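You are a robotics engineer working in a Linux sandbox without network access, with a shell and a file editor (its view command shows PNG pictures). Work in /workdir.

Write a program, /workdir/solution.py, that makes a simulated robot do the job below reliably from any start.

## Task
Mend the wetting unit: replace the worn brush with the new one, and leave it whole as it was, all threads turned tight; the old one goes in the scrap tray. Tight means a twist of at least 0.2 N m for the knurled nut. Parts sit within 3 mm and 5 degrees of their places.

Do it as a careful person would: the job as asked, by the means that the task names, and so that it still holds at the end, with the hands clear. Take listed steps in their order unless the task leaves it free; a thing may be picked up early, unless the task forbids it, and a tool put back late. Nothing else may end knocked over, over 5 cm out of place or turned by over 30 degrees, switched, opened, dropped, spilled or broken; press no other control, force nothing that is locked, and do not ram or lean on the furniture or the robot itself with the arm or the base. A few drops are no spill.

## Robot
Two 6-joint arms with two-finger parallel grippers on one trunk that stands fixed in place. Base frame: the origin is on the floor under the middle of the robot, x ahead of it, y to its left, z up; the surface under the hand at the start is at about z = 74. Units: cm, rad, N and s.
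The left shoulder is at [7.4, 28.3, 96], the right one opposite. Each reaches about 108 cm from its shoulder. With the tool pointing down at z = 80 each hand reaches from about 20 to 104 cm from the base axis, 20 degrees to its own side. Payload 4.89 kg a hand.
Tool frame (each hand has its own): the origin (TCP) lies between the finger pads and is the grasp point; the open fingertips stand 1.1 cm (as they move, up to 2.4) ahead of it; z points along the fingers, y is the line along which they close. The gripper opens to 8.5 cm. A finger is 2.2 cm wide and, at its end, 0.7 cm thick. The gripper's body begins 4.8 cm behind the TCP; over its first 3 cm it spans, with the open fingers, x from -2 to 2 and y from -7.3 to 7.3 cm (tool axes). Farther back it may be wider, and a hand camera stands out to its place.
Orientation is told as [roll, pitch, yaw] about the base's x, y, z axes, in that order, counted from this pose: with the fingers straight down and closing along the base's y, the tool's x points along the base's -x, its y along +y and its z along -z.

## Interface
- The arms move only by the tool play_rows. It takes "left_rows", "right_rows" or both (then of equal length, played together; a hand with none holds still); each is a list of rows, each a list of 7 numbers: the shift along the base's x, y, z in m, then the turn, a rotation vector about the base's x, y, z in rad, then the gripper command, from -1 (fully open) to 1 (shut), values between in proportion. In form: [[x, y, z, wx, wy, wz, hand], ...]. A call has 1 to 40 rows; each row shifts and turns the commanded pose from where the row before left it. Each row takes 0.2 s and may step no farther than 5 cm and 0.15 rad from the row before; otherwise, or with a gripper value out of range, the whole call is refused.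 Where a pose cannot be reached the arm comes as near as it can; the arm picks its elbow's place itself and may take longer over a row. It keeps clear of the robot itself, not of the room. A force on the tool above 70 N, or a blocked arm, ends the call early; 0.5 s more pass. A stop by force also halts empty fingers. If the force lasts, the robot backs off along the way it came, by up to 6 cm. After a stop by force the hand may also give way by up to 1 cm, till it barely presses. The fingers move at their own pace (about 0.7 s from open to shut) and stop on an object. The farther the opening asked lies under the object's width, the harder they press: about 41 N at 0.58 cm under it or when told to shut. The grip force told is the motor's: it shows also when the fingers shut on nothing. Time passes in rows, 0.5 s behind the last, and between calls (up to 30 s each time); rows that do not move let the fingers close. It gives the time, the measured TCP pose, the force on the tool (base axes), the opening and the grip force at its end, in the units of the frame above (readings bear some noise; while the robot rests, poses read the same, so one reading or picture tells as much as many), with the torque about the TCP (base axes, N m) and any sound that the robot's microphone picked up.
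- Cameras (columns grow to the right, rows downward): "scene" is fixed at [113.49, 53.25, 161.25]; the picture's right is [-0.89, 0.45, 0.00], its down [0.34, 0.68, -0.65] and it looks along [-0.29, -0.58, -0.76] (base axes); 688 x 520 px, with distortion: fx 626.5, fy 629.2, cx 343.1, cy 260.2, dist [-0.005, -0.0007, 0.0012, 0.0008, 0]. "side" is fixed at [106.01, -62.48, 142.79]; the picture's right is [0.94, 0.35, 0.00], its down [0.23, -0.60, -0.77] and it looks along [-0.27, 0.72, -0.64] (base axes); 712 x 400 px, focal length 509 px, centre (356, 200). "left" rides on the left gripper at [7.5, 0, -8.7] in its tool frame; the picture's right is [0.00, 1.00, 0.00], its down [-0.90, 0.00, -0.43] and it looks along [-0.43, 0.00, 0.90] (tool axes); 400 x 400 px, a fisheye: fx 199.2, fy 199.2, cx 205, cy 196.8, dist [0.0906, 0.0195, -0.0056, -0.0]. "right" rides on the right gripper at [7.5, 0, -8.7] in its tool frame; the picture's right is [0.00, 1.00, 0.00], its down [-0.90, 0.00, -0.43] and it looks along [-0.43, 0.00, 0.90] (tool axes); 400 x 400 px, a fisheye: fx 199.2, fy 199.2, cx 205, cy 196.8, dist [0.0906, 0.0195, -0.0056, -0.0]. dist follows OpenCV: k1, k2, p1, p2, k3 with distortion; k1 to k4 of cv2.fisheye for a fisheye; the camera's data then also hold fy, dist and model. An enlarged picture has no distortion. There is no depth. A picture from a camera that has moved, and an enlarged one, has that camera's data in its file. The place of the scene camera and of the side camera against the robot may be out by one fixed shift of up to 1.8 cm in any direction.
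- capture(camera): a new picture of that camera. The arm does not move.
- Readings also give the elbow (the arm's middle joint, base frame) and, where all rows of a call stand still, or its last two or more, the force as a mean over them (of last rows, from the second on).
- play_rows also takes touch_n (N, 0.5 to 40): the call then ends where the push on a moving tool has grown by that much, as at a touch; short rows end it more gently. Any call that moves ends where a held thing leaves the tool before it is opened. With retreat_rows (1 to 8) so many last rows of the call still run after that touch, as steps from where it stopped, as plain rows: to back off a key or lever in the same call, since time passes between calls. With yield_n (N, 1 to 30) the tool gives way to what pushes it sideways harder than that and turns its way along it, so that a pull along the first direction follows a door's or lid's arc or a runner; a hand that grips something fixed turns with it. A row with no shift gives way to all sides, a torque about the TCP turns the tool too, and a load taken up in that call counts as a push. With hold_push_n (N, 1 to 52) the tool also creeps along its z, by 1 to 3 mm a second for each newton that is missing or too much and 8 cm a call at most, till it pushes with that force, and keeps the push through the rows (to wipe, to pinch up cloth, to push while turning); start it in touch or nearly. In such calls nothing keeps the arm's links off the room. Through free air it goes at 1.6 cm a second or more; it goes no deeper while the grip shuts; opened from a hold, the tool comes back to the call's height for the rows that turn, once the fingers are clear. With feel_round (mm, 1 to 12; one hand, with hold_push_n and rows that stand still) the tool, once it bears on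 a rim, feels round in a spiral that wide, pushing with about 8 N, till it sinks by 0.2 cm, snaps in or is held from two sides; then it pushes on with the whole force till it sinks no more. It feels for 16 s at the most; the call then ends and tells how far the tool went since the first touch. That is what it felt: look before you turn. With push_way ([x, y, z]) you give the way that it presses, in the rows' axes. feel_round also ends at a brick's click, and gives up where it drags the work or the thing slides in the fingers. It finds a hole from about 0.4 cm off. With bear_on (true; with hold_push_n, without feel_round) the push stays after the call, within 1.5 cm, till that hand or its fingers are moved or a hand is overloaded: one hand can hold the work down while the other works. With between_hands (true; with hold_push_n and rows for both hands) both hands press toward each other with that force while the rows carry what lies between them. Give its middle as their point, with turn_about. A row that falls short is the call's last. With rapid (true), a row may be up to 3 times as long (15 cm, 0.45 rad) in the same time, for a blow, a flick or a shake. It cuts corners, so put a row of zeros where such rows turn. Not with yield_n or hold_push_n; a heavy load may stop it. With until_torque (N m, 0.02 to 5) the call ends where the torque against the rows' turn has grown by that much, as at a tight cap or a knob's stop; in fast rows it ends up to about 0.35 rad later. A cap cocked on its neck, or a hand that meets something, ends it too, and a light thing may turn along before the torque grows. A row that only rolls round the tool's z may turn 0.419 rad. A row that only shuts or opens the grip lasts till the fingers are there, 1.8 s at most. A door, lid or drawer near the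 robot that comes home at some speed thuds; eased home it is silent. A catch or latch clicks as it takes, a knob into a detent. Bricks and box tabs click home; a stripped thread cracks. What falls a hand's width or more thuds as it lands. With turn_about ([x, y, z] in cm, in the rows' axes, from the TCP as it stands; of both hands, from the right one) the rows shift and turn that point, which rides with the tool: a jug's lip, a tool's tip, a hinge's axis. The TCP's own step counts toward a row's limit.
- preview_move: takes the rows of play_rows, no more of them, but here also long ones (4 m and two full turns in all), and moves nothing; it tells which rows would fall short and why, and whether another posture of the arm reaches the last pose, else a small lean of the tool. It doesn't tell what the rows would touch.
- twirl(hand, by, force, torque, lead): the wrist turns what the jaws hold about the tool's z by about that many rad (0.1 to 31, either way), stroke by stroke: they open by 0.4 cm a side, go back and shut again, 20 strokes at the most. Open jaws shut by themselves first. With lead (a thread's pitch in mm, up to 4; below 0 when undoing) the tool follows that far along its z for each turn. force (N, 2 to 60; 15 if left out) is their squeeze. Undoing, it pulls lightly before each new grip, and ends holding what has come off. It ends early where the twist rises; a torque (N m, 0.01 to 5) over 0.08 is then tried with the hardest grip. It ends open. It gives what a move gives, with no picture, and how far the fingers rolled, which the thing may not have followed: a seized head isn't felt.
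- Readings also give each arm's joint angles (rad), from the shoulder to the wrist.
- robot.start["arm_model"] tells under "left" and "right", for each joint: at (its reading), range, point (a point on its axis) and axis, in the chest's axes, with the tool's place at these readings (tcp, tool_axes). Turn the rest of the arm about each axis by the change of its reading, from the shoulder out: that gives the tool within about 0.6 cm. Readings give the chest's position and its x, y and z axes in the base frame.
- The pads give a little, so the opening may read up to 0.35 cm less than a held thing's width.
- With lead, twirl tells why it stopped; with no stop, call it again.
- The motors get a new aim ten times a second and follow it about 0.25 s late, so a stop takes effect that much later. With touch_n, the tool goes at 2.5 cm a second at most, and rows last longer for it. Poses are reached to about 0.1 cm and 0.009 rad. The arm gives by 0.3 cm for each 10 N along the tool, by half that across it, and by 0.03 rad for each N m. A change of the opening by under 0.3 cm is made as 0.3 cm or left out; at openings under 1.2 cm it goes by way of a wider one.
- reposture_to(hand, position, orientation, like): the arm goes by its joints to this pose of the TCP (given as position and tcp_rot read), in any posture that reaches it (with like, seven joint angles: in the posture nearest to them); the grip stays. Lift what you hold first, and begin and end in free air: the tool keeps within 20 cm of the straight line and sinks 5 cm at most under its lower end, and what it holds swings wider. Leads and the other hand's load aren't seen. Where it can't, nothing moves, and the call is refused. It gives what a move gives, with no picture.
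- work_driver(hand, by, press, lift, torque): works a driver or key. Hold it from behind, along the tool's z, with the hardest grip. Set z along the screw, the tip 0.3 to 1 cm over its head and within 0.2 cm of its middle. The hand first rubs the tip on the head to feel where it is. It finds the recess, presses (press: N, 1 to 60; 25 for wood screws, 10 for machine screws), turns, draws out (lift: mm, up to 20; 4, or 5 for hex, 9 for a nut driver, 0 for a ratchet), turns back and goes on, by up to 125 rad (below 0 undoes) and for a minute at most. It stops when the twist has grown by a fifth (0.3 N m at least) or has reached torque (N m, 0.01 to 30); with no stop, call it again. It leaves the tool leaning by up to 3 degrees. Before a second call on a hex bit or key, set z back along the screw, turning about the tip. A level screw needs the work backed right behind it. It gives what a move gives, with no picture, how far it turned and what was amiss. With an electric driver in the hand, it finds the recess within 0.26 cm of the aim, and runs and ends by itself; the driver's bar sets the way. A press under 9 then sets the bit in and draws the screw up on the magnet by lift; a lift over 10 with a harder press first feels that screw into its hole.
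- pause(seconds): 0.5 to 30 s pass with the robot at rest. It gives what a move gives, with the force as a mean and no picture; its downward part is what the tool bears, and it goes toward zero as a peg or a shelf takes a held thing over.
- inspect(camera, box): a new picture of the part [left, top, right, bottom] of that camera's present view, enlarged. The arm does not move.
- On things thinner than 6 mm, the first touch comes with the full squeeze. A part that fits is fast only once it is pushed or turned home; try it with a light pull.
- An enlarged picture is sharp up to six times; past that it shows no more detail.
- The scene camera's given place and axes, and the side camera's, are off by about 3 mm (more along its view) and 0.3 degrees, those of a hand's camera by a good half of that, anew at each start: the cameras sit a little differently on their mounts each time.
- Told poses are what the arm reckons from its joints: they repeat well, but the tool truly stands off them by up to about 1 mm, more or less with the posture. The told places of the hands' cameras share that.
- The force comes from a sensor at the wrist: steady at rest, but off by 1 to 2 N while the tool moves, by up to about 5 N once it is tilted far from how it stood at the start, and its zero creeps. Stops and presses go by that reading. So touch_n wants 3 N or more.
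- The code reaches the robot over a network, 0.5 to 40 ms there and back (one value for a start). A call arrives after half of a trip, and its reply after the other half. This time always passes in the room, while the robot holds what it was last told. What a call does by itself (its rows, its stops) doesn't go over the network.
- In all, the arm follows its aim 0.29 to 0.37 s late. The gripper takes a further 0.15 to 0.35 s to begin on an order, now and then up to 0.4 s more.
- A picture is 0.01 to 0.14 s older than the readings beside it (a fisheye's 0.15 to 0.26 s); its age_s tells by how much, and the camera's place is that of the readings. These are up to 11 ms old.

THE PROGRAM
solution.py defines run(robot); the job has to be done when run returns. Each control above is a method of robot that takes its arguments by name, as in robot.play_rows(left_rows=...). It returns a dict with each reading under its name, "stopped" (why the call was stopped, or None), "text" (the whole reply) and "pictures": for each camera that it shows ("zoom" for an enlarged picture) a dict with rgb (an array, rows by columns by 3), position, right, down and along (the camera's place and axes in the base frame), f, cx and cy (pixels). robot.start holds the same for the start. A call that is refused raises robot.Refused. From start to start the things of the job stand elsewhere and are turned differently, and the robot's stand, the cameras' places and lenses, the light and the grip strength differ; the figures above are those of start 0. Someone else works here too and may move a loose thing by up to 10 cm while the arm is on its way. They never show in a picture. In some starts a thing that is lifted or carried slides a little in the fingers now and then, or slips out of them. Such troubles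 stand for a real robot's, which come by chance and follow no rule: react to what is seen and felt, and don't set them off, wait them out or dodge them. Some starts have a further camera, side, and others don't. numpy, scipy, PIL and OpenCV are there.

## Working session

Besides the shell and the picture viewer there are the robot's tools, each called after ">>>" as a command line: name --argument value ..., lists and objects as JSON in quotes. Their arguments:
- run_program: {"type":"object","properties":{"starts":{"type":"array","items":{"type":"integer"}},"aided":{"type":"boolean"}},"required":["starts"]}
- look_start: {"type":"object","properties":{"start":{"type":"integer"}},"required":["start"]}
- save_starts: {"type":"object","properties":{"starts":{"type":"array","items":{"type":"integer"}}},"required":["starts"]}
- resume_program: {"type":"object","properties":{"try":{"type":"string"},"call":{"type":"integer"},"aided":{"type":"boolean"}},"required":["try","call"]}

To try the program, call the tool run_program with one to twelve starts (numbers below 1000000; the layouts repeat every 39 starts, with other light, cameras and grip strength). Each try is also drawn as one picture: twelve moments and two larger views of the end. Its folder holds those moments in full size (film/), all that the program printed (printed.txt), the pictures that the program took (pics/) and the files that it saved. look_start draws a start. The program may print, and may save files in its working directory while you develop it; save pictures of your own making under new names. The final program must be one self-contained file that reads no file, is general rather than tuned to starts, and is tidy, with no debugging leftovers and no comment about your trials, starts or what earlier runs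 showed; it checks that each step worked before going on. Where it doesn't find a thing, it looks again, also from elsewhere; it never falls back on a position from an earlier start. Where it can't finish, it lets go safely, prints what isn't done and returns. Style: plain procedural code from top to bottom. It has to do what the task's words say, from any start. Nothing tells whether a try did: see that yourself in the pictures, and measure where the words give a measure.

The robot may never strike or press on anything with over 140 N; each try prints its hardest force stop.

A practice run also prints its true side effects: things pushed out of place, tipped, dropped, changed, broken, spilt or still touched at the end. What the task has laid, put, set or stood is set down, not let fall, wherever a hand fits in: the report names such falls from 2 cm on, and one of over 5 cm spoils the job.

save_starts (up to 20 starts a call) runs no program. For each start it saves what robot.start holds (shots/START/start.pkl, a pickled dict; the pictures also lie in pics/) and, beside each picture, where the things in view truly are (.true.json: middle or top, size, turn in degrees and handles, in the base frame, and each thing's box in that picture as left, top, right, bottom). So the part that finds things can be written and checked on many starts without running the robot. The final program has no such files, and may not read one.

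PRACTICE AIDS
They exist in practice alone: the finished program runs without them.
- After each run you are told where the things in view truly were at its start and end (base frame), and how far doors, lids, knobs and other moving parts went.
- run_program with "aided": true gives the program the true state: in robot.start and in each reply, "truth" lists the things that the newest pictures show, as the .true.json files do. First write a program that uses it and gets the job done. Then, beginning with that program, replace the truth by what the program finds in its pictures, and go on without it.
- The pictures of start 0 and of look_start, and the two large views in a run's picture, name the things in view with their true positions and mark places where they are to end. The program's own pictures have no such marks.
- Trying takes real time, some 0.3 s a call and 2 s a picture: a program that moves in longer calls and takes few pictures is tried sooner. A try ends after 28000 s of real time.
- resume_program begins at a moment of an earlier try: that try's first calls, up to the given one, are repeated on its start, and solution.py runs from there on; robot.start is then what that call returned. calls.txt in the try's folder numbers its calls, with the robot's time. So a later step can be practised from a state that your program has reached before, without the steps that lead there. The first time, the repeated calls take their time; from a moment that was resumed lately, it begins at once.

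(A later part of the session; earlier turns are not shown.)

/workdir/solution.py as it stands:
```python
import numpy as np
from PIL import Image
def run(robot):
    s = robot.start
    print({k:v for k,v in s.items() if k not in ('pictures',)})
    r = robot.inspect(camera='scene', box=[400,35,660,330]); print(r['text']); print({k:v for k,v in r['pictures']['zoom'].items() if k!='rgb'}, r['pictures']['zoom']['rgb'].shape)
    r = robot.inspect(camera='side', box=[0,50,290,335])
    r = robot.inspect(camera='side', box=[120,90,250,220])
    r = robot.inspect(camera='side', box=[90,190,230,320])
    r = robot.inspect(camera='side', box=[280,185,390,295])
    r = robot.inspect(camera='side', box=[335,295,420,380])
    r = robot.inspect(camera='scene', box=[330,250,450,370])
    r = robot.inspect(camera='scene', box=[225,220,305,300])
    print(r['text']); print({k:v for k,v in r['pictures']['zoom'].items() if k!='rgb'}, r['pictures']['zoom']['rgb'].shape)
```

View /workdir/runs/002_start0/pics/001_zoom.png

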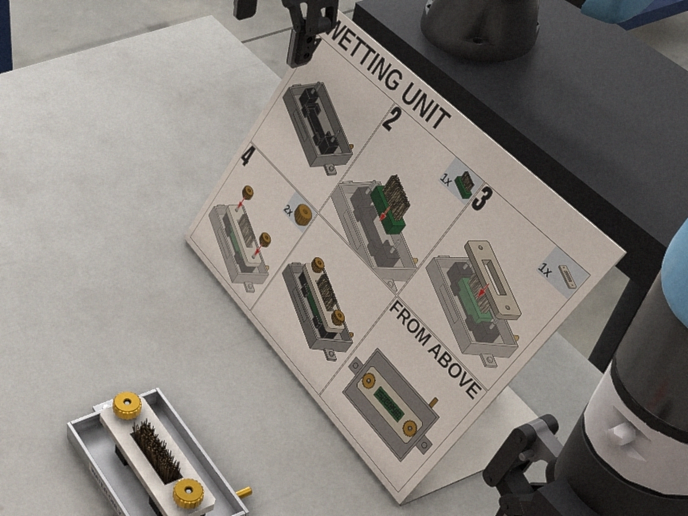

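View /workdir/runs/002_start0/pics/003_zoom.png

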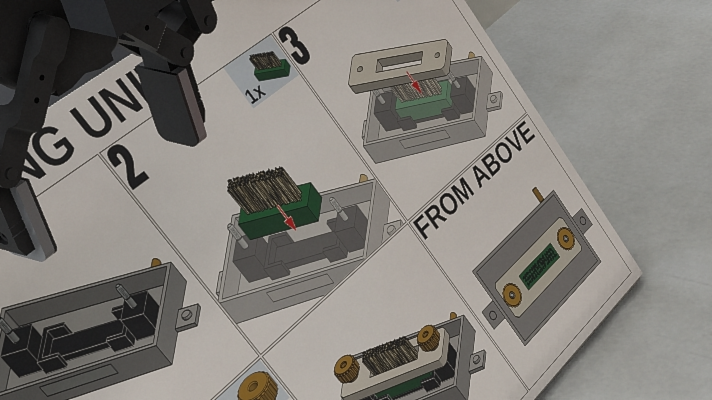

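View /workdir/runs/002_start0/pics/004_zoom.png

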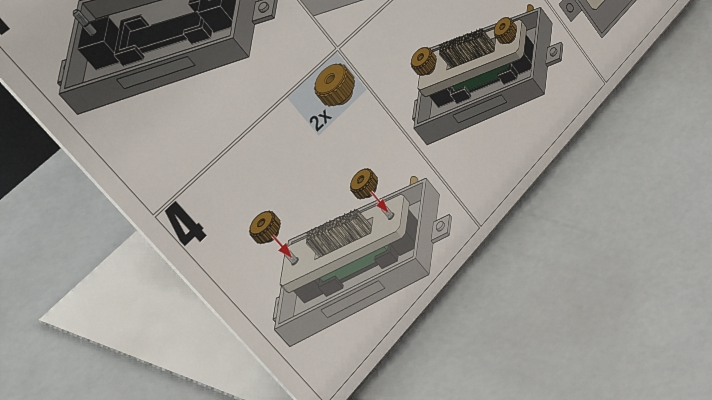

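View /workdir/runs/002_start0/pics/005_zoom.png

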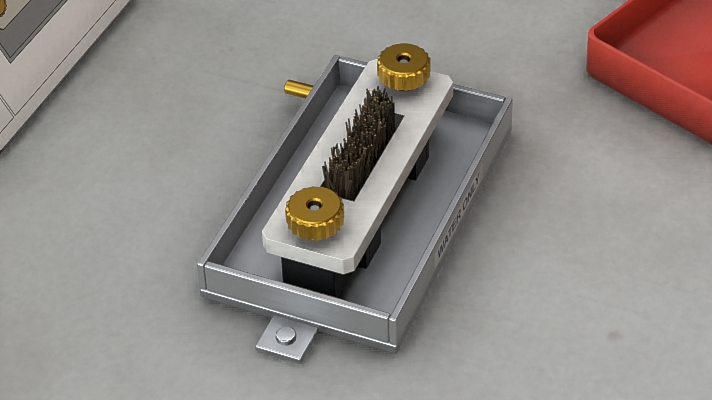

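View /workdir/runs/002_start0/pics/006_zoom.png

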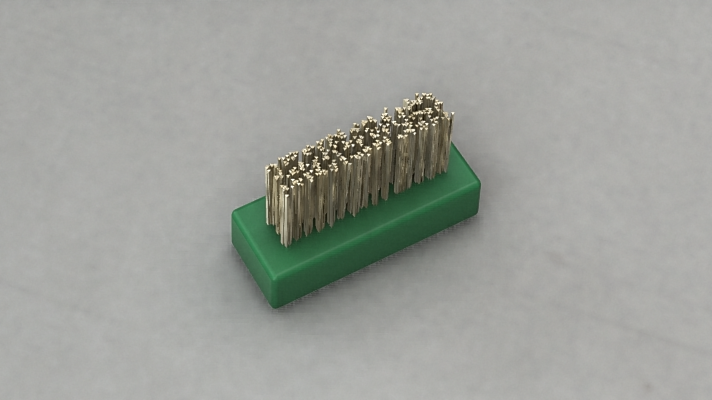

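View /workdir/runs/002_start0/pics/007_zoom.png

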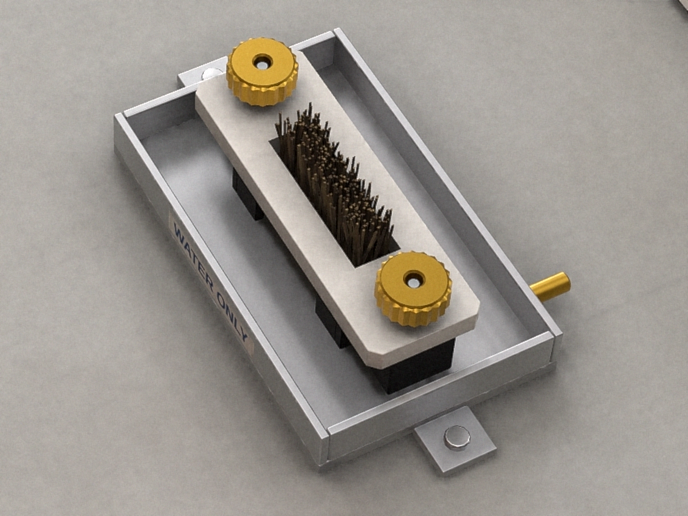

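View /workdir/runs/002_start0/pics/008_zoom.png

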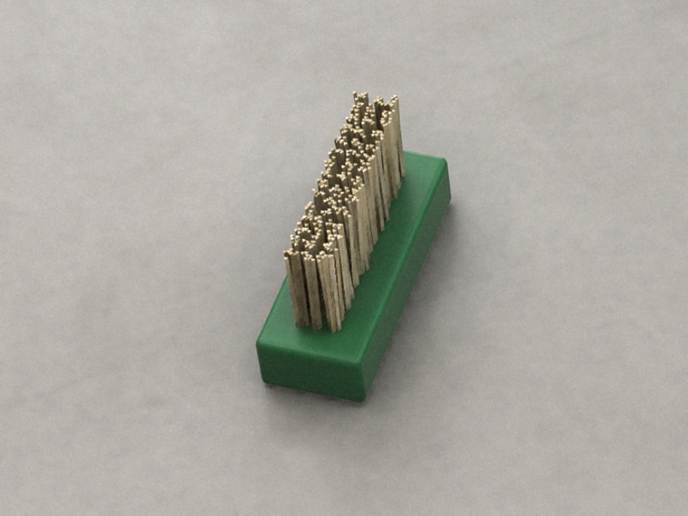

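```bash
cd /workdir; cat > lay.py <<'EOF'
import json, glob, pickle, sys, numpy as np, os
for s in sorted(int(x) for x in os.listdir('shots')):
    st = pickle.load(open(f'shots/{s}/start.pkl','rb'))
    th = {}
    for f in glob.glob(f'shots/{s}/pics/*.true.json'):
        for t in json.load(open(f))['things']:
            c = t.get('centre') or t.get('top')
            th[(t['name'], tuple(c))] = t
    print(s, list(st['pictures']), 'L', st['left_position'], st['left_tcp_rot'], 'R', st['right_position'], st['right_tcp_rot'], 'chest', st['chest position'], 'scene', st['pictures']['scene']['position'], st['pictures']['scene']['rgb'].shape, st['pictures']['left']['rgb'].shape, st['pictures']['left'].get('model'), st['pictures']['left']['f'])
    for k in sorted(th):
        t = th[k]
        if 'top' in t: continue
        print('    ', k[0], k[1], t['size'], t['yaw'], t.get('foot_top_z'))
EOF
python3 lay.py
python3 - <<'EOF'
from PIL import Image
W=Image.new('RGB',(5*400,4*300))
for s in range(20):
    im=Image.open(f'/workdir/shots/{s}/pics/000_scene.png').convert('RGB'); im.thumbnail((400,300)); W.paste(im,((s%5)*400,(s//5)*300))
W.save('/workdir/pics/m_scene.png')
EOF
```

```text
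0 ['scene', 'right', 'left', 'side'] L [71.81, 35.09, 101.24] [0.0, -0.002, 0.0] R [55.65, -22.21, 104.06] [0.0, 0.0, 0.0] chest [-0.02, 0.0, 96.01] scene [113.49  53.25 161.25] (520, 688, 3) (400, 400, 3) fisheye 199.2
     clamp plate (79.0, 0.0, 77.5) [14.4, 4.8, 1.0] 90.0 [77.0, 78.0]
     knurled nut (79.0, -5.8, 78.9) [2.7, 2.7, 1.7] 90.0 [78.0, 79.7]
     knurled nut (79.0, 5.8, 78.9) [2.7, 2.7, 1.7] 90.0 [78.0, 79.7]
     leaflet (49.7, -7.6, 87.3) [42.0, 19.3, 26.5] 89.0 [74.0, 100.5]
     new brush (93.3, -18.3, 76.3) [7.8, 3.0, 4.7] 49.0 [74.0, 78.7]
     scrap tray (93.2, 18.6, 75.5) [13.0, 10.0, 3.0] 69.0 [74.0, 77.0]
     worn brush (79.0, 0.0, 77.5) [7.8, 3.0, 4.7] 90.0 [75.2, 79.9]
1 ['scene', 'right', 'left', 'side'] L [63.01, 14.56, 106.39] [0.0, -0.002, 0.001] R [53.43, -34.23, 100.37] [0.002, 0.0, -0.002] chest [0.0, 0.01, 96.01] scene [109.28  45.88 156.32] (520, 688, 3) (400, 400, 3) fisheye 199.2
     clamp plate (89.0, -15.0, 77.5) [14.4, 4.8, 1.0] 90.0 [77.0, 78.0]
     knurled nut (89.0, -20.8, 78.9) [2.7, 2.7, 1.7] 90.0 [78.0, 79.7]
     knurled nut (89.0, -9.2, 78.9) [2.7, 2.7, 1.7] 90.0 [78.0, 79.7]
     leaflet (66.6, -20.3, 87.3) [42.0, 19.3, 26.5] 101.0 [74.0, 100.5]
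     new brush (92.0, -34.1, 76.3) [7.8, 3.0, 4.7] -102.0 [74.0, 78.7]
     worn brush (89.0, -15.0, 77.5) [7.8, 3.0, 4.7] 90.0 [75.2, 79.9]
2 ['scene', 'right', 'left', 'side'] L [65.46, 25.04, 106.2] [0.0, 0.0, 0.0] R [66.8, -35.3, 107.05] [-0.004, -0.002, 0.002] chest [-0.0, 0.01, 95.99] scene [138.96  41.29 131.72] (520, 688, 3) (400, 400, 3) fisheye 199.2
     clamp plate (84.0, 0.0, 77.5) [14.4, 4.8, 1.0] 90.0 [77.0, 78.0]
     knurled nut (84.0, -5.8, 78.9) [2.7, 2.7, 1.7] 90.0 [78.0, 79.7]
     knurled nut (84.0, 5.8, 78.9) [2.7, 2.7, 1.7] 90.0 [78.0, 79.7]
     leaflet (50.9, -5.6, 87.3) [42.0, 19.3, 26.5] 79.0 [74.0, 100.5]
     new brush (75.6, -23.0, 76.3) [7.8, 3.0, 4.7] 117.0 [74.0, 78.7]
     scrap tray (76.8, 18.8, 75.5) [13.0, 10.0, 3.0] 59.0 [74.0, 77.0]
     worn brush (84.0, 0.0, 77.5) [7.8, 3.0, 4.7] 90.0 [75.2, 79.9]
3 ['scene', 'right', 'left', 'side'] L [61.96, 32.53, 108.34] [0.0, 0.0, 0.0] R [71.46, -37.66, 102.04] [0.0, 0.0, 0.0] chest [-0.0, -0.01, 95.99] scene [110.01  47.16 150.15] (520, 688, 3) (400, 400, 3) fisheye 199.2
     clamp plate (69.0, -5.0, 77.5) [14.4, 4.8, 1.0] 90.0 [77.0, 78.0]
     knurled nut (69.0, -10.8, 78.9) [2.7, 2.7, 1.7] 90.0 [78.0, 79.7]
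     knurled nut (69.0, 0.8, 78.9) [2.7, 2.7, 1.7] 90.0 [78.0, 79.7]
     new brush (57.5, 0.8, 76.3) [7.8, 3.0, 4.7] -134.0 [74.0, 78.7]
     scrap tray (79.8, 18.9, 75.5) [13.0, 10.0, 3.0] 85.0 [74.0, 77.0]
     worn brush (69.0, -5.0, 77.5) [7.8, 3.0, 4.7] 90.0 [75.2, 79.9]
4 ['scene', 'right', 'left', 'side'] L [63.79, 34.54, 110.32] [0.0, 0.0, 0.0] R [65.28, -28.19, 106.79] [0.0, 0.0, 0.0] chest [0.0, 0.02, 96.01] scene [120.    54.16 147.7 ] (520, 688, 3) (400, 400, 3) fisheye 199.2
     clamp plate (74.0, 0.0, 77.5) [14.4, 4.8, 1.0] 90.0 [77.0, 78.0]
     knurled nut (74.0, -5.8, 78.9) [2.7, 2.7, 1.7] 90.0 [78.0, 79.7]
     knurled nut (74.0, 5.8, 78.9) [2.7, 2.7, 1.7] 90.0 [78.0, 79.7]
     new brush (82.2, -15.3, 76.3) [7.8, 3.0, 4.7] 138.0 [74.0, 78.7]
     worn brush (74.0, 0.0, 77.5) [7.8, 3.0, 4.7] 90.0 [75.2, 79.9]
5 ['scene', 'right', 'left', 'side'] L [54.83, 11.7, 100.85] [0.0, 0.0, 0.0] R [65.92, -33.22, 109.37] [0.0, 0.0, 0.003] chest [0.01, -0.0, 96.01] scene [130.12 -49.52 130.79] (520, 688, 3) (400, 400, 3) fisheye 199.2
     clamp plate (74.0, -10.0, 77.5) [14.4, 4.8, 1.0] 90.0 [77.0, 78.0]
     knurled nut (74.0, -15.8, 78.9) [2.7, 2.7, 1.7] 90.0 [78.0, 79.7]
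     knurled nut (74.0, -4.2, 78.9) [2.7, 2.7, 1.7] 90.0 [78.0, 79.7]
     leaflet (46.9, -0.5, 87.3) [42.0, 19.3, 26.5] 95.0 [74.0, 100.5]
     new brush (65.4, -22.2, 76.3) [7.8, 3.0, 4.7] -124.0 [74.0, 78.7]
     scrap tray (70.6, 12.1, 75.5) [13.0, 10.0, 3.0] 70.0 [74.0, 77.0]
     worn brush (74.0, -10.0, 77.5) [7.8, 3.0, 4.7] 90.0 [75.2, 79.9]
6 ['scene', 'right', 'left', 'side'] L [57.86, 20.48, 104.97] [0.0, 0.0, 0.0] R [58.25, -31.03, 104.8] [0.002, -0.001, 0.0] chest [-0.0, -0.0, 96.01] scene [116.41 -38.36 156.34] (520, 688, 3) (400, 400, 3) fisheye 199.2
     clamp plate (79.0, -10.0, 77.5) [14.4, 4.8, 1.0] 90.0 [77.0, 78.0]
     knurled nut (79.0, -15.8, 78.9) [2.7, 2.7, 1.7] 90.0 [78.0, 79.7]
     knurled nut (79.0, -4.2, 78.9) [2.7, 2.7, 1.7] 90.0 [78.0, 79.7]
     leaflet (56.0, 0.2, 87.3) [42.0, 19.3, 26.5] 96.0 [74.0, 100.5]
     new brush (74.1, -26.8, 76.3) [7.8, 3.0, 4.7] 100.0 [74.0, 78.7]
     scrap tray (77.7, 8.0, 75.5) [13.0, 10.0, 3.0] 90.0 [74.0, 77.0]
     worn brush (79.0, -10.0, 77.5) [7.8, 3.0, 4.7] 90.0 [75.2, 79.9]
7 ['scene', 'right', 'left', 'side'] L [60.5, 13.87, 101.55] [0.0, 0.0, 0.0] R [61.73, -44.41, 101.2] [0.002, -0.001, 0.0] chest [0.01, 0.0, 95.99] scene [106.95 -71.65 146.08] (520, 688, 3) (400, 400, 3) fisheye 199.2
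     clamp plate (74.0, -10.0, 77.5) [14.4, 4.8, 1.0] 90.0 [77.0, 78.0]
     knurled nut (74.0, -15.8, 78.9) [2.7, 2.7, 1.7] 90.0 [78.0, 79.7]
     knurled nut (74.0, -4.2, 78.9) [2.7, 2.7, 1.7] 90.0 [78.0, 79.7]
     leaflet (50.7, -2.1, 87.3) [42.0, 19.3, 26.5] 78.0 [74.0, 100.5]
     new brush (79.7, -27.8, 76.3) [7.8, 3.0, 4.7] -44.0 [74.0, 78.7]
     scrap tray (85.3, 10.6, 75.5) [13.0, 10.0, 3.0] 107.0 [74.0, 77.0]
     worn brush (74.0, -10.0, 77.5) [7.8, 3.0, 4.7] 90.0 [75.2, 79.9]
8 ['scene', 'right', 'left', 'side'] L [62.16, 34.4, 102.42] [-0.002, -0.001, -0.002] R [65.36, -28.22, 102.5] [0.0, -0.004, 0.0] chest [0.0, -0.03, 95.99] scene [113.98 -37.17 159.22] (520, 688, 3) (400, 400, 3) fisheye 199.2
     clamp plate (74.0, 0.0, 77.5) [14.4, 4.8, 1.0] 90.0 [77.0, 78.0]
     knurled nut (74.0, -5.8, 78.9) [2.7, 2.7, 1.7] 90.0 [78.0, 79.7]
     knurled nut (74.0, 5.8, 78.9) [2.7, 2.7, 1.7] 90.0 [78.0, 79.7]
     leaflet (43.8, 3.1, 87.3) [42.0, 19.3, 26.5] 106.0 [74.0, 100.5]
     new brush (64.6, -9.6, 76.3) [7.8, 3.0, 4.7] 102.0 [74.0, 78.7]
     scrap tray (80.9, 29.1, 75.5) [13.0, 10.0, 3.0] 117.0 [74.0, 77.0]
     worn brush (74.0, 0.0, 77.5) [7.8, 3.0, 4.7] 90.0 [75.2, 79.9]
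9 ['scene', 'right', 'left', 'side'] L [54.8, 11.85, 103.88] [0.0, 0.002, 0.002] R [48.81, -27.58, 109.49] [0.0, 0.0, 0.0] chest [-0.01, 0.02, 95.99] scene [108.83 -72.97 132.91] (520, 688, 3) (400, 400, 3) fisheye 199.2
     clamp plate (69.0, -15.0, 77.5) [14.4, 4.8, 1.0] 90.0 [77.0, 78.0]
     knurled nut (69.0, -20.8, 78.9) [2.7, 2.7, 1.7] 90.0 [78.0, 79.7]
     knurled nut (69.0, -9.2, 78.9) [2.7, 2.7, 1.7] 90.0 [78.0, 79.7]
     leaflet (46.1, -9.8, 87.3) [42.0, 19.3, 26.5] 89.0 [74.0, 100.5]
     new brush (73.0, -29.1, 76.3) [7.8, 3.0, 4.7] -26.0 [74.0, 78.7]
     scrap tray (82.0, 6.9, 75.5) [13.0, 10.0, 3.0] 103.0 [74.0, 77.0]
     worn brush (69.0, -15.0, 77.5) [7.8, 3.0, 4.7] 90.0 [75.2, 79.9]
10 ['scene', 'right', 'left', 'side'] L [53.09, 17.89, 108.22] [0.0, 0.0, 0.0] R [53.14, -32.68, 101.28] [0.0, 0.0, 0.0] chest [0.01, 0.0, 96.0] scene [102.54  40.75 161.45] (520, 688, 3) (400, 400, 3) fisheye 199.2
     clamp plate (74.0, -5.0, 77.5) [14.4, 4.8, 1.0] 90.0 [77.0, 78.0]
     knurled nut (74.0, -10.8, 78.9) [2.7, 2.7, 1.7] 90.0 [78.0, 79.7]
     knurled nut (74.0, 0.8, 78.9) [2.7, 2.7, 1.7] 90.0 [78.0, 79.7]
     leaflet (49.6, -10.7, 87.3) [42.0, 19.3, 26.5] 91.0 [74.0, 100.5]
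     new brush (84.7, -17.9, 76.3) [7.8, 3.0, 4.7] -166.0 [74.0, 78.7]
     worn brush (74.0, -5.0, 77.5) [7.8, 3.0, 4.7] 90.0 [75.2, 79.9]
11 ['scene', 'right', 'left', 'side'] L [68.25, 22.73, 103.22] [0.0, -0.002, 0.0] R [62.67, -25.2, 102.88] [0.0, 0.0, 0.0] chest [-0.02, -0.02, 96.0] scene [129.2  -65.53 152.5 ] (520, 688, 3) (400, 400, 3) fisheye 199.2
     clamp plate (74.0, 0.0, 77.5) [14.4, 4.8, 1.0] 90.0 [77.0, 78.0]
     knurled nut (74.0, -5.8, 78.9) [2.7, 2.7, 1.7] 90.0 [78.0, 79.7]
     knurled nut (74.0, 5.8, 78.9) [2.7, 2.7, 1.7] 90.0 [78.0, 79.7]
     leaflet (46.1, -54.9, 81.6) [42.0, 19.3, 26.5] -80.0 [70.0, 93.1]
     new brush (82.5, -24.7, 76.3) [7.8, 3.0, 4.7] 174.0 [74.0, 78.7]
     scrap tray (87.0, 20.2, 75.5) [13.0, 10.0, 3.0] 64.0 [74.0, 77.0]
     worn brush (74.0, 0.0, 77.5) [7.8, 3.0, 4.7] 90.0 [75.2, 79.9]
12 ['scene', 'right', 'left', 'side'] L [54.02, 14.92, 108.3] [0.0, 0.0, 0.0] R [59.47, -28.64, 100.31] [0.0, 0.0, 0.0] chest [-0.01, 0.0, 96.03] scene [ 98.85 -47.96 155.27] (520, 688, 3) (400, 400, 3) fisheye 199.2
     clamp plate (69.0, -10.0, 77.5) [14.4, 4.8, 1.0] 90.0 [77.0, 78.0]
     knurled nut (69.0, -15.8, 78.9) [2.7, 2.7, 1.7] 90.0 [78.0, 79.7]
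     knurled nut (69.0, -4.2, 78.9) [2.7, 2.7, 1.7] 90.0 [78.0, 79.7]
     leaflet (37.8, 0.3, 87.3) [42.0, 19.3, 26.5] 82.0 [74.0, 100.5]
     new brush (79.3, -3.1, 76.3) [7.8, 3.0, 4.7] 102.0 [74.0, 78.7]
     scrap tray (62.8, 15.7, 75.5) [13.0, 10.0, 3.0] 57.0 [74.0, 77.0]
     worn brush (69.0, -10.0, 77.5) [7.8, 3.0, 4.7] 90.0 [75.2, 79.9]
13 ['scene', 'right', 'left', 'side'] L [53.04, 18.05, 106.67] [0.0, 0.001, 0.002] R [54.85, -31.56, 108.28] [0.0, 0.001, 0.0] chest [0.02, -0.0, 96.01] scene [135.27  19.19 157.58] (520, 688, 3) (400, 400, 3) fisheye 199.2
     clamp plate (79.0, -10.0, 77.5) [14.4, 4.8, 1.0] 90.0 [77.0, 78.0]
     knurled nut (79.0, -15.8, 78.9) [2.7, 2.7, 1.7] 90.0 [78.0, 79.7]
     knurled nut (79.0, -4.2, 78.9) [2.7, 2.7, 1.7] 90.0 [78.0, 79.7]
     leaflet (49.8, -19.1, 87.3) [42.0, 19.3, 26.5] 69.0 [74.0, 100.5]
     new brush (92.5, -26.8, 76.3) [7.8, 3.0, 4.7] 92.0 [74.0, 78.7]
     worn brush (79.0, -10.0, 77.5) [7.8, 3.0, 4.7] 90.0 [75.2, 79.9]
14 ['scene', 'right', 'left', 'side'] L [63.62, 34.55, 106.44] [0.0, 0.0, -0.002] R [64.92, -22.18, 101.13] [0.0, 0.0, 0.0] chest [-0.0, 0.01, 96.0] scene [ 98.54 -49.35 162.04] (520, 688, 3) (400, 400, 3) fisheye 199.2
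     clamp plate (79.0, 0.0, 77.5) [14.4, 4.8, 1.0] 90.0 [77.0, 78.0]
     knurled nut (79.0, -5.8, 78.9) [2.7, 2.7, 1.7] 90.0 [78.0, 79.7]
     knurled nut (79.0, 5.8, 78.9) [2.7, 2.7, 1.7] 90.0 [78.0, 79.7]
     leaflet (48.7, -5.3, 87.3) [42.0, 19.3, 26.5] 73.0 [74.0, 100.5]
     new brush (96.0, 1.9, 76.3) [7.8, 3.0, 4.7] -111.0 [74.0, 78.7]
     worn brush (79.0, 0.0, 77.5) [7.8, 3.0, 4.7] 90.0 [75.2, 79.9]
15 ['scene', 'right', 'left', 'side'] L [61.06, 23.61, 107.75] [-0.002, 0.0, 0.002] R [57.51, -34.33, 110.03] [0.0, 0.0, 0.0] chest [0.01, 0.01, 95.99] scene [104.66  30.07 158.67] (520, 688, 3) (400, 400, 3) fisheye 199.2
     clamp plate (69.0, -10.0, 77.5) [14.4, 4.8, 1.0] 90.0 [77.0, 78.0]
     knurled nut (69.0, -15.8, 78.9) [2.7, 2.7, 1.7] 90.0 [78.0, 79.7]
     knurled nut (69.0, -4.2, 78.9) [2.7, 2.7, 1.7] 90.0 [78.0, 79.7]
     leaflet (40.8, 0.7, 87.3) [42.0, 19.3, 26.5] 82.0 [74.0, 100.5]
     new brush (74.6, -23.9, 76.3) [7.8, 3.0, 4.7] 131.0 [74.0, 78.7]
     scrap tray (65.7, 14.1, 75.5) [13.0, 10.0, 3.0] 114.0 [74.0, 77.0]
     worn brush (69.0, -10.0, 77.5) [7.8, 3.0, 4.7] 90.0 [75.2, 79.9]
16 ['scene', 'right', 'left', 'side'] L [53.33, 17.28, 107.46] [0.0, 0.0, 0.0] R [51.28, -22.55, 109.87] [0.0, 0.0, 0.0] chest [-0.01, -0.0, 95.99] scene [136.8  -81.11 159.66] (520, 688, 3) (400, 400, 3) fisheye 199.2
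     clamp plate (84.0, 0.0, 77.5) [14.4, 4.8, 1.0] 90.0 [77.0, 78.0]
     knurled nut (84.0, -5.8, 78.9) [2.7, 2.7, 1.7] 90.0 [78.0, 79.7]
     knurled nut (84.0, 5.8, 78.9) [2.7, 2.7, 1.7] 90.0 [78.0, 79.7]
     leaflet (50.6, -9.0, 87.3) [42.0, 19.3, 26.5] 95.0 [74.0, 100.5]
     new brush (73.5, -14.5, 76.3) [7.8, 3.0, 4.7] -180.0 [74.0, 78.7]
     worn brush (84.0, 0.0, 77.5) [7.8, 3.0, 4.7] 90.0 [75.2, 79.9]
17 ['scene', 'right', 'left', 'side'] L [53.95, 15.3, 101.6] [0.0, -0.002, 0.002] R [54.95, -25.48, 103.89] [-0.002, 0.002, 0.002] chest [0.0, -0.01, 96.01] scene [114.14  40.09 160.81] (520, 688, 3) (400, 400, 3) fisheye 199.2
     clamp plate (74.0, -5.0, 77.5) [14.4, 4.8, 1.0] 90.0 [77.0, 78.0]
     knurled nut (74.0, -10.8, 78.9) [2.7, 2.7, 1.7] 90.0 [78.0, 79.7]
     knurled nut (74.0, 0.8, 78.9) [2.7, 2.7, 1.7] 90.0 [78.0, 79.7]
     leaflet (44.3, -2.6, 87.3) [42.0, 19.3, 26.5] 73.0 [74.0, 100.5]
     new brush (88.9, -11.9, 76.3) [7.8, 3.0, 4.7] -23.0 [74.0, 78.7]
     scrap tray (81.3, 22.6, 75.5) [13.0, 10.0, 3.0] 80.0 [74.0, 77.0]
     worn brush (74.0, -5.0, 77.5) [7.8, 3.0, 4.7] 90.0 [75.2, 79.9]
18 ['scene', 'right', 'left', 'side'] L [55.52, 7.55, 106.55] [0.0, 0.0, 0.0] R [65.94, -39.78, 106.44] [-0.002, -0.002, 0.001] chest [0.03, -0.0, 96.0] scene [130.33  39.21 144.86] (520, 688, 3) (400, 400, 3) fisheye 199.2
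     clamp plate (79.0, -15.0, 77.5) [14.4, 4.8, 1.0] 90.0 [77.0, 78.0]
     knurled nut (79.0, -20.8, 78.9) [2.7, 2.7, 1.7] 90.0 [78.0, 79.7]
     knurled nut (79.0, -9.2, 78.9) [2.7, 2.7, 1.7] 90.0 [78.0, 79.7]
     leaflet (47.9, -11.6, 87.3) [42.0, 19.3, 26.5] 83.0 [74.0, 100.5]
     new brush (88.4, -38.9, 76.3) [7.8, 3.0, 4.7] 106.0 [74.0, 78.7]
     scrap tray (79.3, 13.2, 75.5) [13.0, 10.0, 3.0] 70.0 [74.0, 77.0]
     worn brush (79.0, -15.0, 77.5) [7.8, 3.0, 4.7] 90.0 [75.2, 79.9]
19 ['scene', 'right', 'left', 'side'] L [56.07, 23.38, 107.01] [0.0, 0.0, 0.002] R [59.33, -29.79, 108.76] [0.0, -0.002, -0.001] chest [-0.02, -0.01, 96.0] scene [129.6   60.12 135.49] (520, 688, 3) (400, 400, 3) fisheye 199.2
     clamp plate (84.0, -5.0, 77.5) [14.4, 4.8, 1.0] 90.0 [77.0, 78.0]
     knurled nut (84.0, -10.8, 78.9) [2.7, 2.7, 1.7] 90.0 [78.0, 79.7]
     knurled nut (84.0, 0.8, 78.9) [2.7, 2.7, 1.7] 90.0 [78.0, 79.7]
     leaflet (62.6, -17.7, 87.3) [42.0, 19.3, 26.5] 81.0 [74.0, 100.5]
     new brush (95.0, -7.5, 76.3) [7.8, 3.0, 4.7] -169.0 [74.0, 78.7]
     scrap tray (86.7, 19.8, 75.5) [13.0, 10.0, 3.0] 84.0 [74.0, 77.0]
     worn brush (84.0, -5.0, 77.5) [7.8, 3.0, 4.7] 90.0 [75.2, 79.9]
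```

View /workdir/pics/m_scene.png

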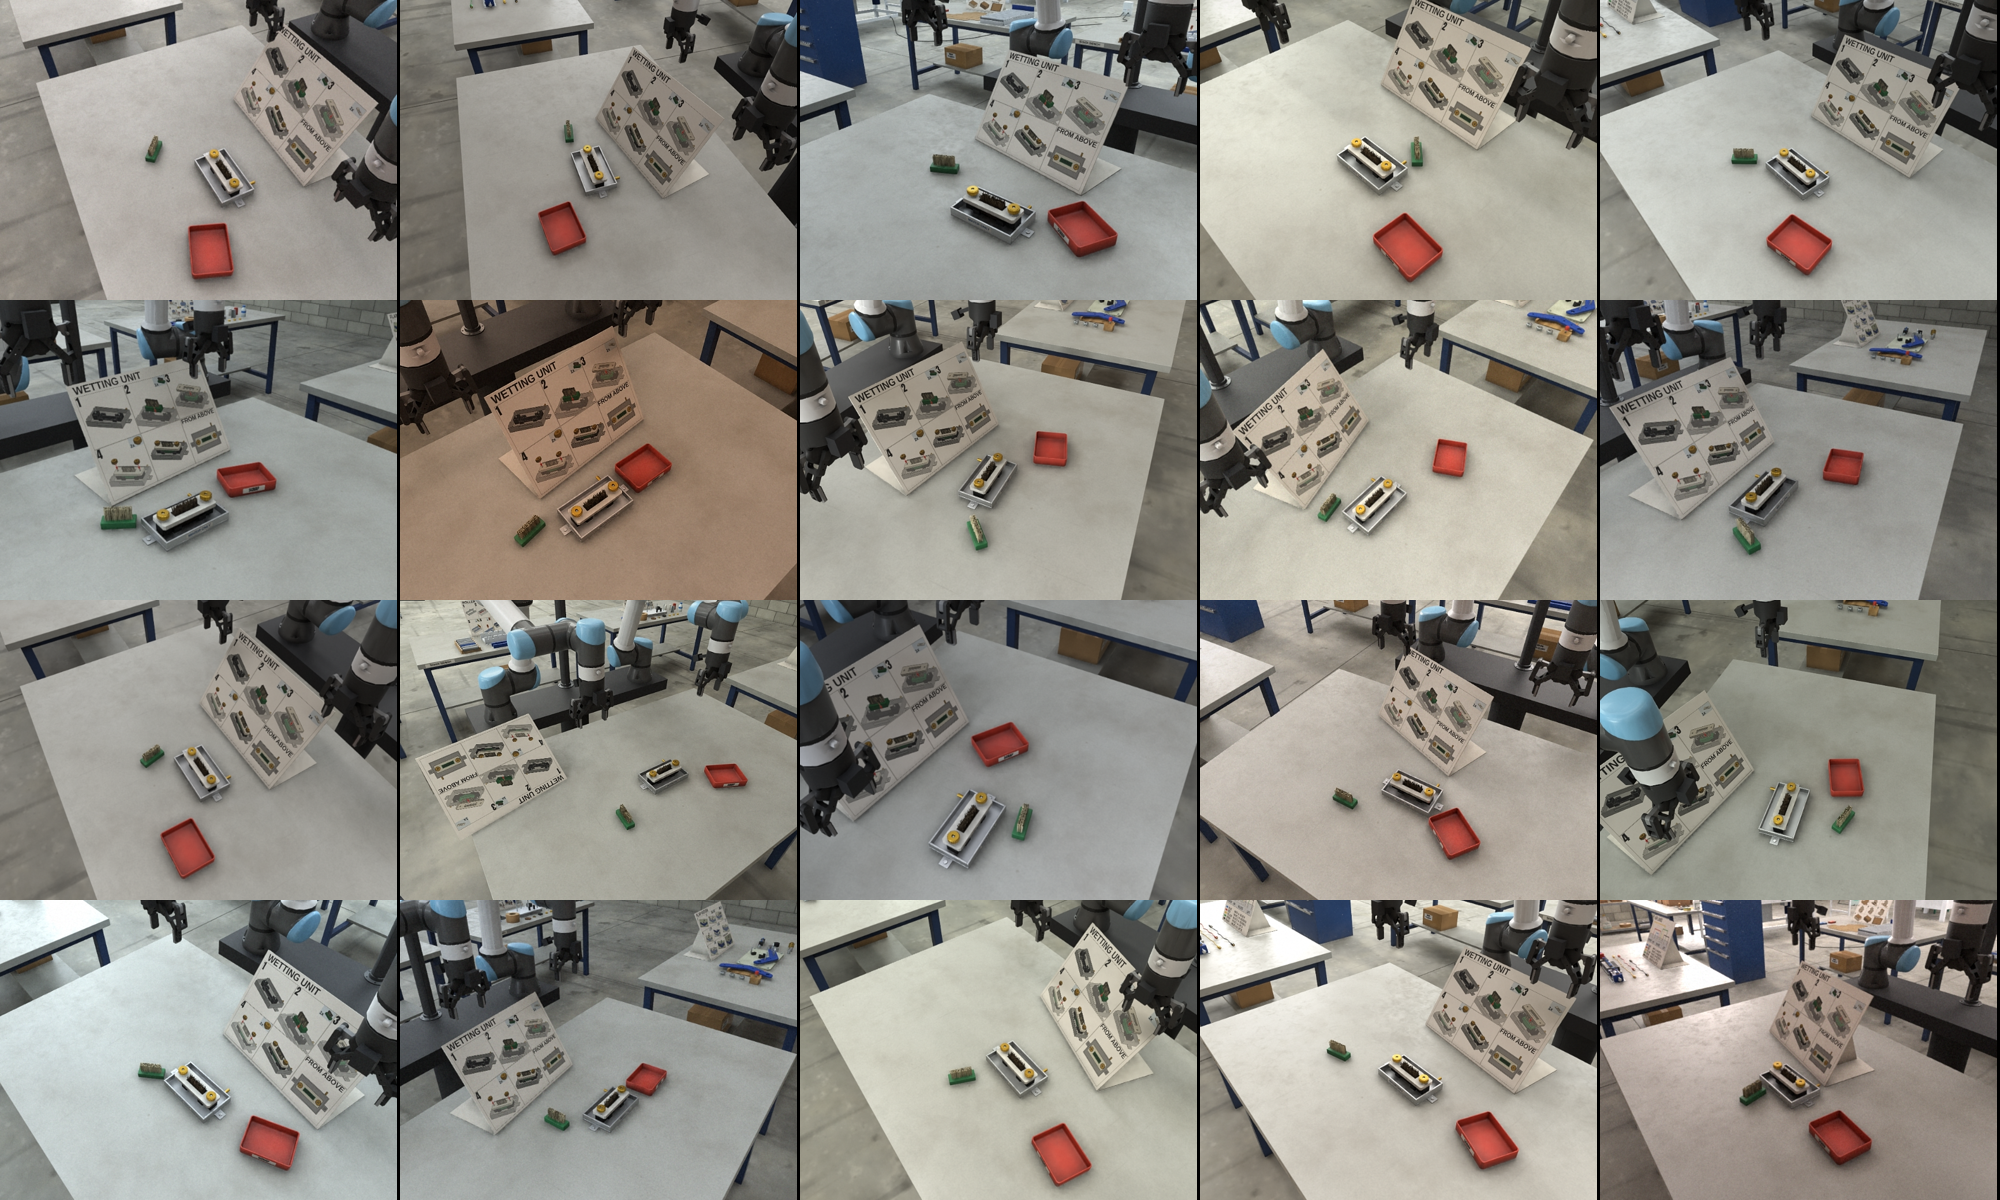

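```bash
mkdir -p /workdir/dev; cd /workdir; cat > dev/base0.py <<'EOF'
import numpy as np, cv2
from scipy.spatial.transform import Rotation as Rot
DOWN = np.diag([-1., 1., -1.])
S = {}
def rz(a): return Rot.from_rotvec([0,0,a]).as_matrix()
def pose(h):
    r = S['r']
    return np.array(r[h+'_position'], float), Rot.from_euler('xyz', r[h+'_tcp_rot']).as_matrix() @ DOWN
def gcmd(w): return float(np.clip(1 - 2*w/8.5, -1, 1))
def note(r, tag=''):
    if 'left_position' in r or 'right_position' in r: S['r'] = {**S['r'], **r}
    return r
def show(tag, h):
    r = S['r']
    print(tag, 't', r['time'], r[h+'_position'], r[h+'_tcp_rot'], 'F', r[h+'_ft_force'], 'M', r[h+'_moment'], 'w', r[h+'_grip_width'], r[h+'_grip_force'], 'stop', r['stopped'])
def rows(h, rr, **kw):
    return note(S['robot'].play_rows(**{h+'_rows': [list(map(float, x)) for x in rr]}, **kw))
def move(h, p=None, R=None, w=None, step=4., turn=.14, **kw):
    p0, R0 = pose(h)
    p = p0 if p is None else np.array(p, float); R = R0 if R is None else R
    if w is not None: S[h] = w
    d = p - p0; rv = Rot.from_matrix(R @ R0.T).as_rotvec()
    n = int(max(1, np.ceil(np.linalg.norm(d)/step), np.ceil(np.linalg.norm(rv)/turn)))
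    rr = [[*(d/n/100), *(rv/n), gcmd(S[h])]]*n
    for i in range(0, n, 40):
        r = rows(h, rr[i:i+40], **kw)
        if r['stopped']: break
    return r
def grip(h, w):
    S[h] = w
    return rows(h, [[0]*6+[gcmd(w)]]*2)
def init(robot):
    S.update(robot=robot, r=robot.start, left=8.5, right=8.5)
def truth(name):
    return [t for t in S['r']['truth'] if t['name']==name and 'centre' in t]
EOF
cat dev/base0.py > solution.py; cat >> solution.py <<'EOF'
def run(robot):
    init(robot); h='right'
    p,_=pose(h)
    move(h,[p[0],p[1],108]); show('up',h)
    r=move(h,[79,-5.8,108]); show('over',h); print(r['text']); print(list(r), list(r['pictures']))
    move(h,[79,0,92]); show('look',h)
    r=robot.capture(camera=h); print(r['text'], list(r))
    r=robot.inspect(camera=h, box=[100,100,300,300]); print(r['text'], r['pictures']['zoom']['rgb'].shape)
    move(h,[79,-5.8,86]); show('look',h)
    robot.capture(camera=h)
    r=robot.inspect(camera=h, box=[150,150,250,250]); print(r['text'])
    move(h,[79,-5.8,80.7],w=4.5, step=1); show('down',h)
    robot.capture(camera=h)
    robot.inspect(camera='side', box=[280,185,390,295])
    r=grip(h,0); show('grip',h); print(r['text'])
    r=robot.inspect(camera=h, box=[150,170,260,280])
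    robot.inspect(camera='side', box=[280,185,390,295])
    r=note(robot.twirl(hand=h, by=-6.28, force=40, lead=-1.0)); print(r['text']); print(r.get('truth'))
    robot.inspect(camera='side', box=[280,185,390,295])
    r=note(robot.twirl(hand=h, by=-31, force=20, lead=-1.0)); print(r['text']); print(r.get('truth'))
    r=robot.inspect(camera='side', box=[280,185,390,295]); print(r.get('truth'))
    r=robot.inspect(camera=h, box=[150,170,260,280])
EOF
```

```text
(no output)
```

>>> run_program --starts '[0]' --aided true

```text
start 0: the program ran to its end; ended at 15 s after 19 calls; force stops 1, the hardest at 70 N; side effects: brush nut is still touched; picture: runs/003_start0/film.png
truly, at the start (base frame, cm): new brush middle [93.3, -18.3, 76.3], turned 49.0 degrees; clamp plate middle [79.0, 0.0, 77.5], turned 90.0 degrees; knurled nut middle [79.0, -5.8, 78.9], turned 90.0 degrees; knurled nut middle [79.0, 5.8, 78.9], turned 90.0 degrees; worn brush middle [79.0, 0.0, 77.5], turned 90.0 degrees; scrap tray top [93.2, 18.6, 74.4], turned 69.0 degrees; leaflet middle [49.7, -7.6, 87.3], turned 89.0 degrees; scrap tray middle [93.2, 18.6, 75.5], turned 69.0 degrees
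truly, at the end (base frame, cm): new brush middle [93.3, -18.3, 76.3], turned 49.0 degrees; clamp plate middle [79.0, 0.0, 77.5], turned 90.0 degrees; knurled nut middle [79.0, -5.8, 78.9], turned 90.0 degrees; knurled nut middle [79.0, 5.8, 78.9], turned 90.0 degrees; worn brush middle [79.0, -0.1, 77.5], turned 90.0 degrees; scrap tray top [93.2, 18.6, 74.4], turned 69.0 degrees; leaflet middle [49.7, -7.6, 87.3], turned 89.0 degrees; scrap tray middle [93.2, 18.6, 75.5], turned 69.0 degrees
02, -0.002, 0.001]
right_ft_force: [-0.1, 0.1, 0.2]
right_mean force: [-0.04, 0.16, 0.18]
right_moment: [-0.01, -0.03, 0.0]
right_grip_width: 0.0
right_grip_force: 28.6
right_joint angles: [0.293, 0.934, 0.0, 1.03, 1.963, 1.573, 0.291]
right_elbow: [38.51, -31.4, 121.3]
chest position: [-0.02, 0.0, 96.01]
chest axes: [[1.0, 0.0, 0.0], [0.0, 1.0, 0.0], [0.0, 0.0, 1.0]]
stops so far: 1, the hardest at 70 N
fingers rolled: 0.0
strokes: 0
stopped: the jaws are shut, and hold nothing
[{'name': 'new brush', 'centre': [93.3, -18.3, 76.3], 'size': [7.8, 3.0, 4.7], 'yaw': 49.0, 'tilt': 0, 'foot_top_z': [74.0, 78.7]}, {'name': 'clamp plate', 'centre': [79.0, 0.0, 77.5], 'size': [14.4, 4.8, 1.0], 'yaw': 90.0, 'tilt': 0, 'foot_top_z': [77.0, 78.0]}, {'name': 'knurled nut', 'centre': [79.0, -5.8, 78.9], 'size': [2.7, 2.7, 1.7], 'yaw': 90.0, 'tilt': 0, 'foot_top_z': [78.0, 79.7]}, {'name': 'knurled nut', 'centre': [79.0, 5.8, 78.9], 'size': [2.7, 2.7, 1.7], 'yaw': 90.0, 'tilt': 0, 'foot_top_z': [78.0, 79.7]}, {'name': 'worn brush', 'centre': [79.0, -0.1, 77.5], 'size': [7.8, 3.0, 4.7], 'yaw': 90.0, 'tilt': 0, 'foot_top_z': [75.2, 79.9]}, {'name': 'scrap tray', 'top': [93.2, 18.6, 74.4], 'size': [12.4, 9.4], 'yaw': 69.0}, {'name': 'leaflet', 'centre': [49.7, -7.6, 87.3], 'size': [42.0, 19.3, 26.5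], 'yaw': 89.0, 'tilt': 0, 'foot_top_z': [74.0, 100.5]}, {'name': 'scrap tray', 'centre': [93.2, 18.6, 75.5], 'size': [13.0, 10.0, 3.0], 'yaw': 69.0, 'tilt': 0, 'foot_top_z': [74.0, 77.0]}]
[{'name': 'new brush', 'centre': [93.3, -18.3, 76.3], 'size': [7.8, 3.0, 4.7], 'yaw': 49.0, 'tilt': 0, 'foot_top_z': [74.0, 78.7]}, {'name': 'clamp plate', 'centre': [79.0, 0.0, 77.5], 'size': [14.4, 4.8, 1.0], 'yaw': 90.0, 'tilt': 0, 'foot_top_z': [77.0, 78.0]}, {'name': 'knurled nut', 'centre': [79.0, -5.8, 78.9], 'size': [2.7, 2.7, 1.7], 'yaw': 90.0, 'tilt': 0, 'foot_top_z': [78.0, 79.7]}, {'name': 'knurled nut', 'centre': [79.0, 5.8, 78.9], 'size': [2.7, 2.7, 1.7], 'yaw': 90.0, 'tilt': 0, 'foot_top_z': [78.0, 79.7]}, {'name': 'worn brush', 'centre': [79.0, -0.1, 77.5], 'size': [7.8, 3.0, 4.7], 'yaw': 90.0, 'tilt': 0, 'foot_top_z': [75.2, 79.9]}, {'name': 'scrap tray', 'top': [93.2, 18.6, 74.4], 'size': [12.4, 9.4], 'yaw': 69.0}, {'name': 'leaflet', 'centre': [49.7, -7.6, 87.3], 'size': [42.0, 19.3, 26.5], 'yaw': 89.0, 'tilt': 0, 'foot_top_z': [74.0, 100.5]}, {'name': 'scrap tray', 'centre': [93.2, 18.6, 75.5], 'size': [13.0, 10.0, 3.0], 'yaw': 69.0, 'tilt': 0, 'foot_top_z': [74.0, 77.0]}]
```

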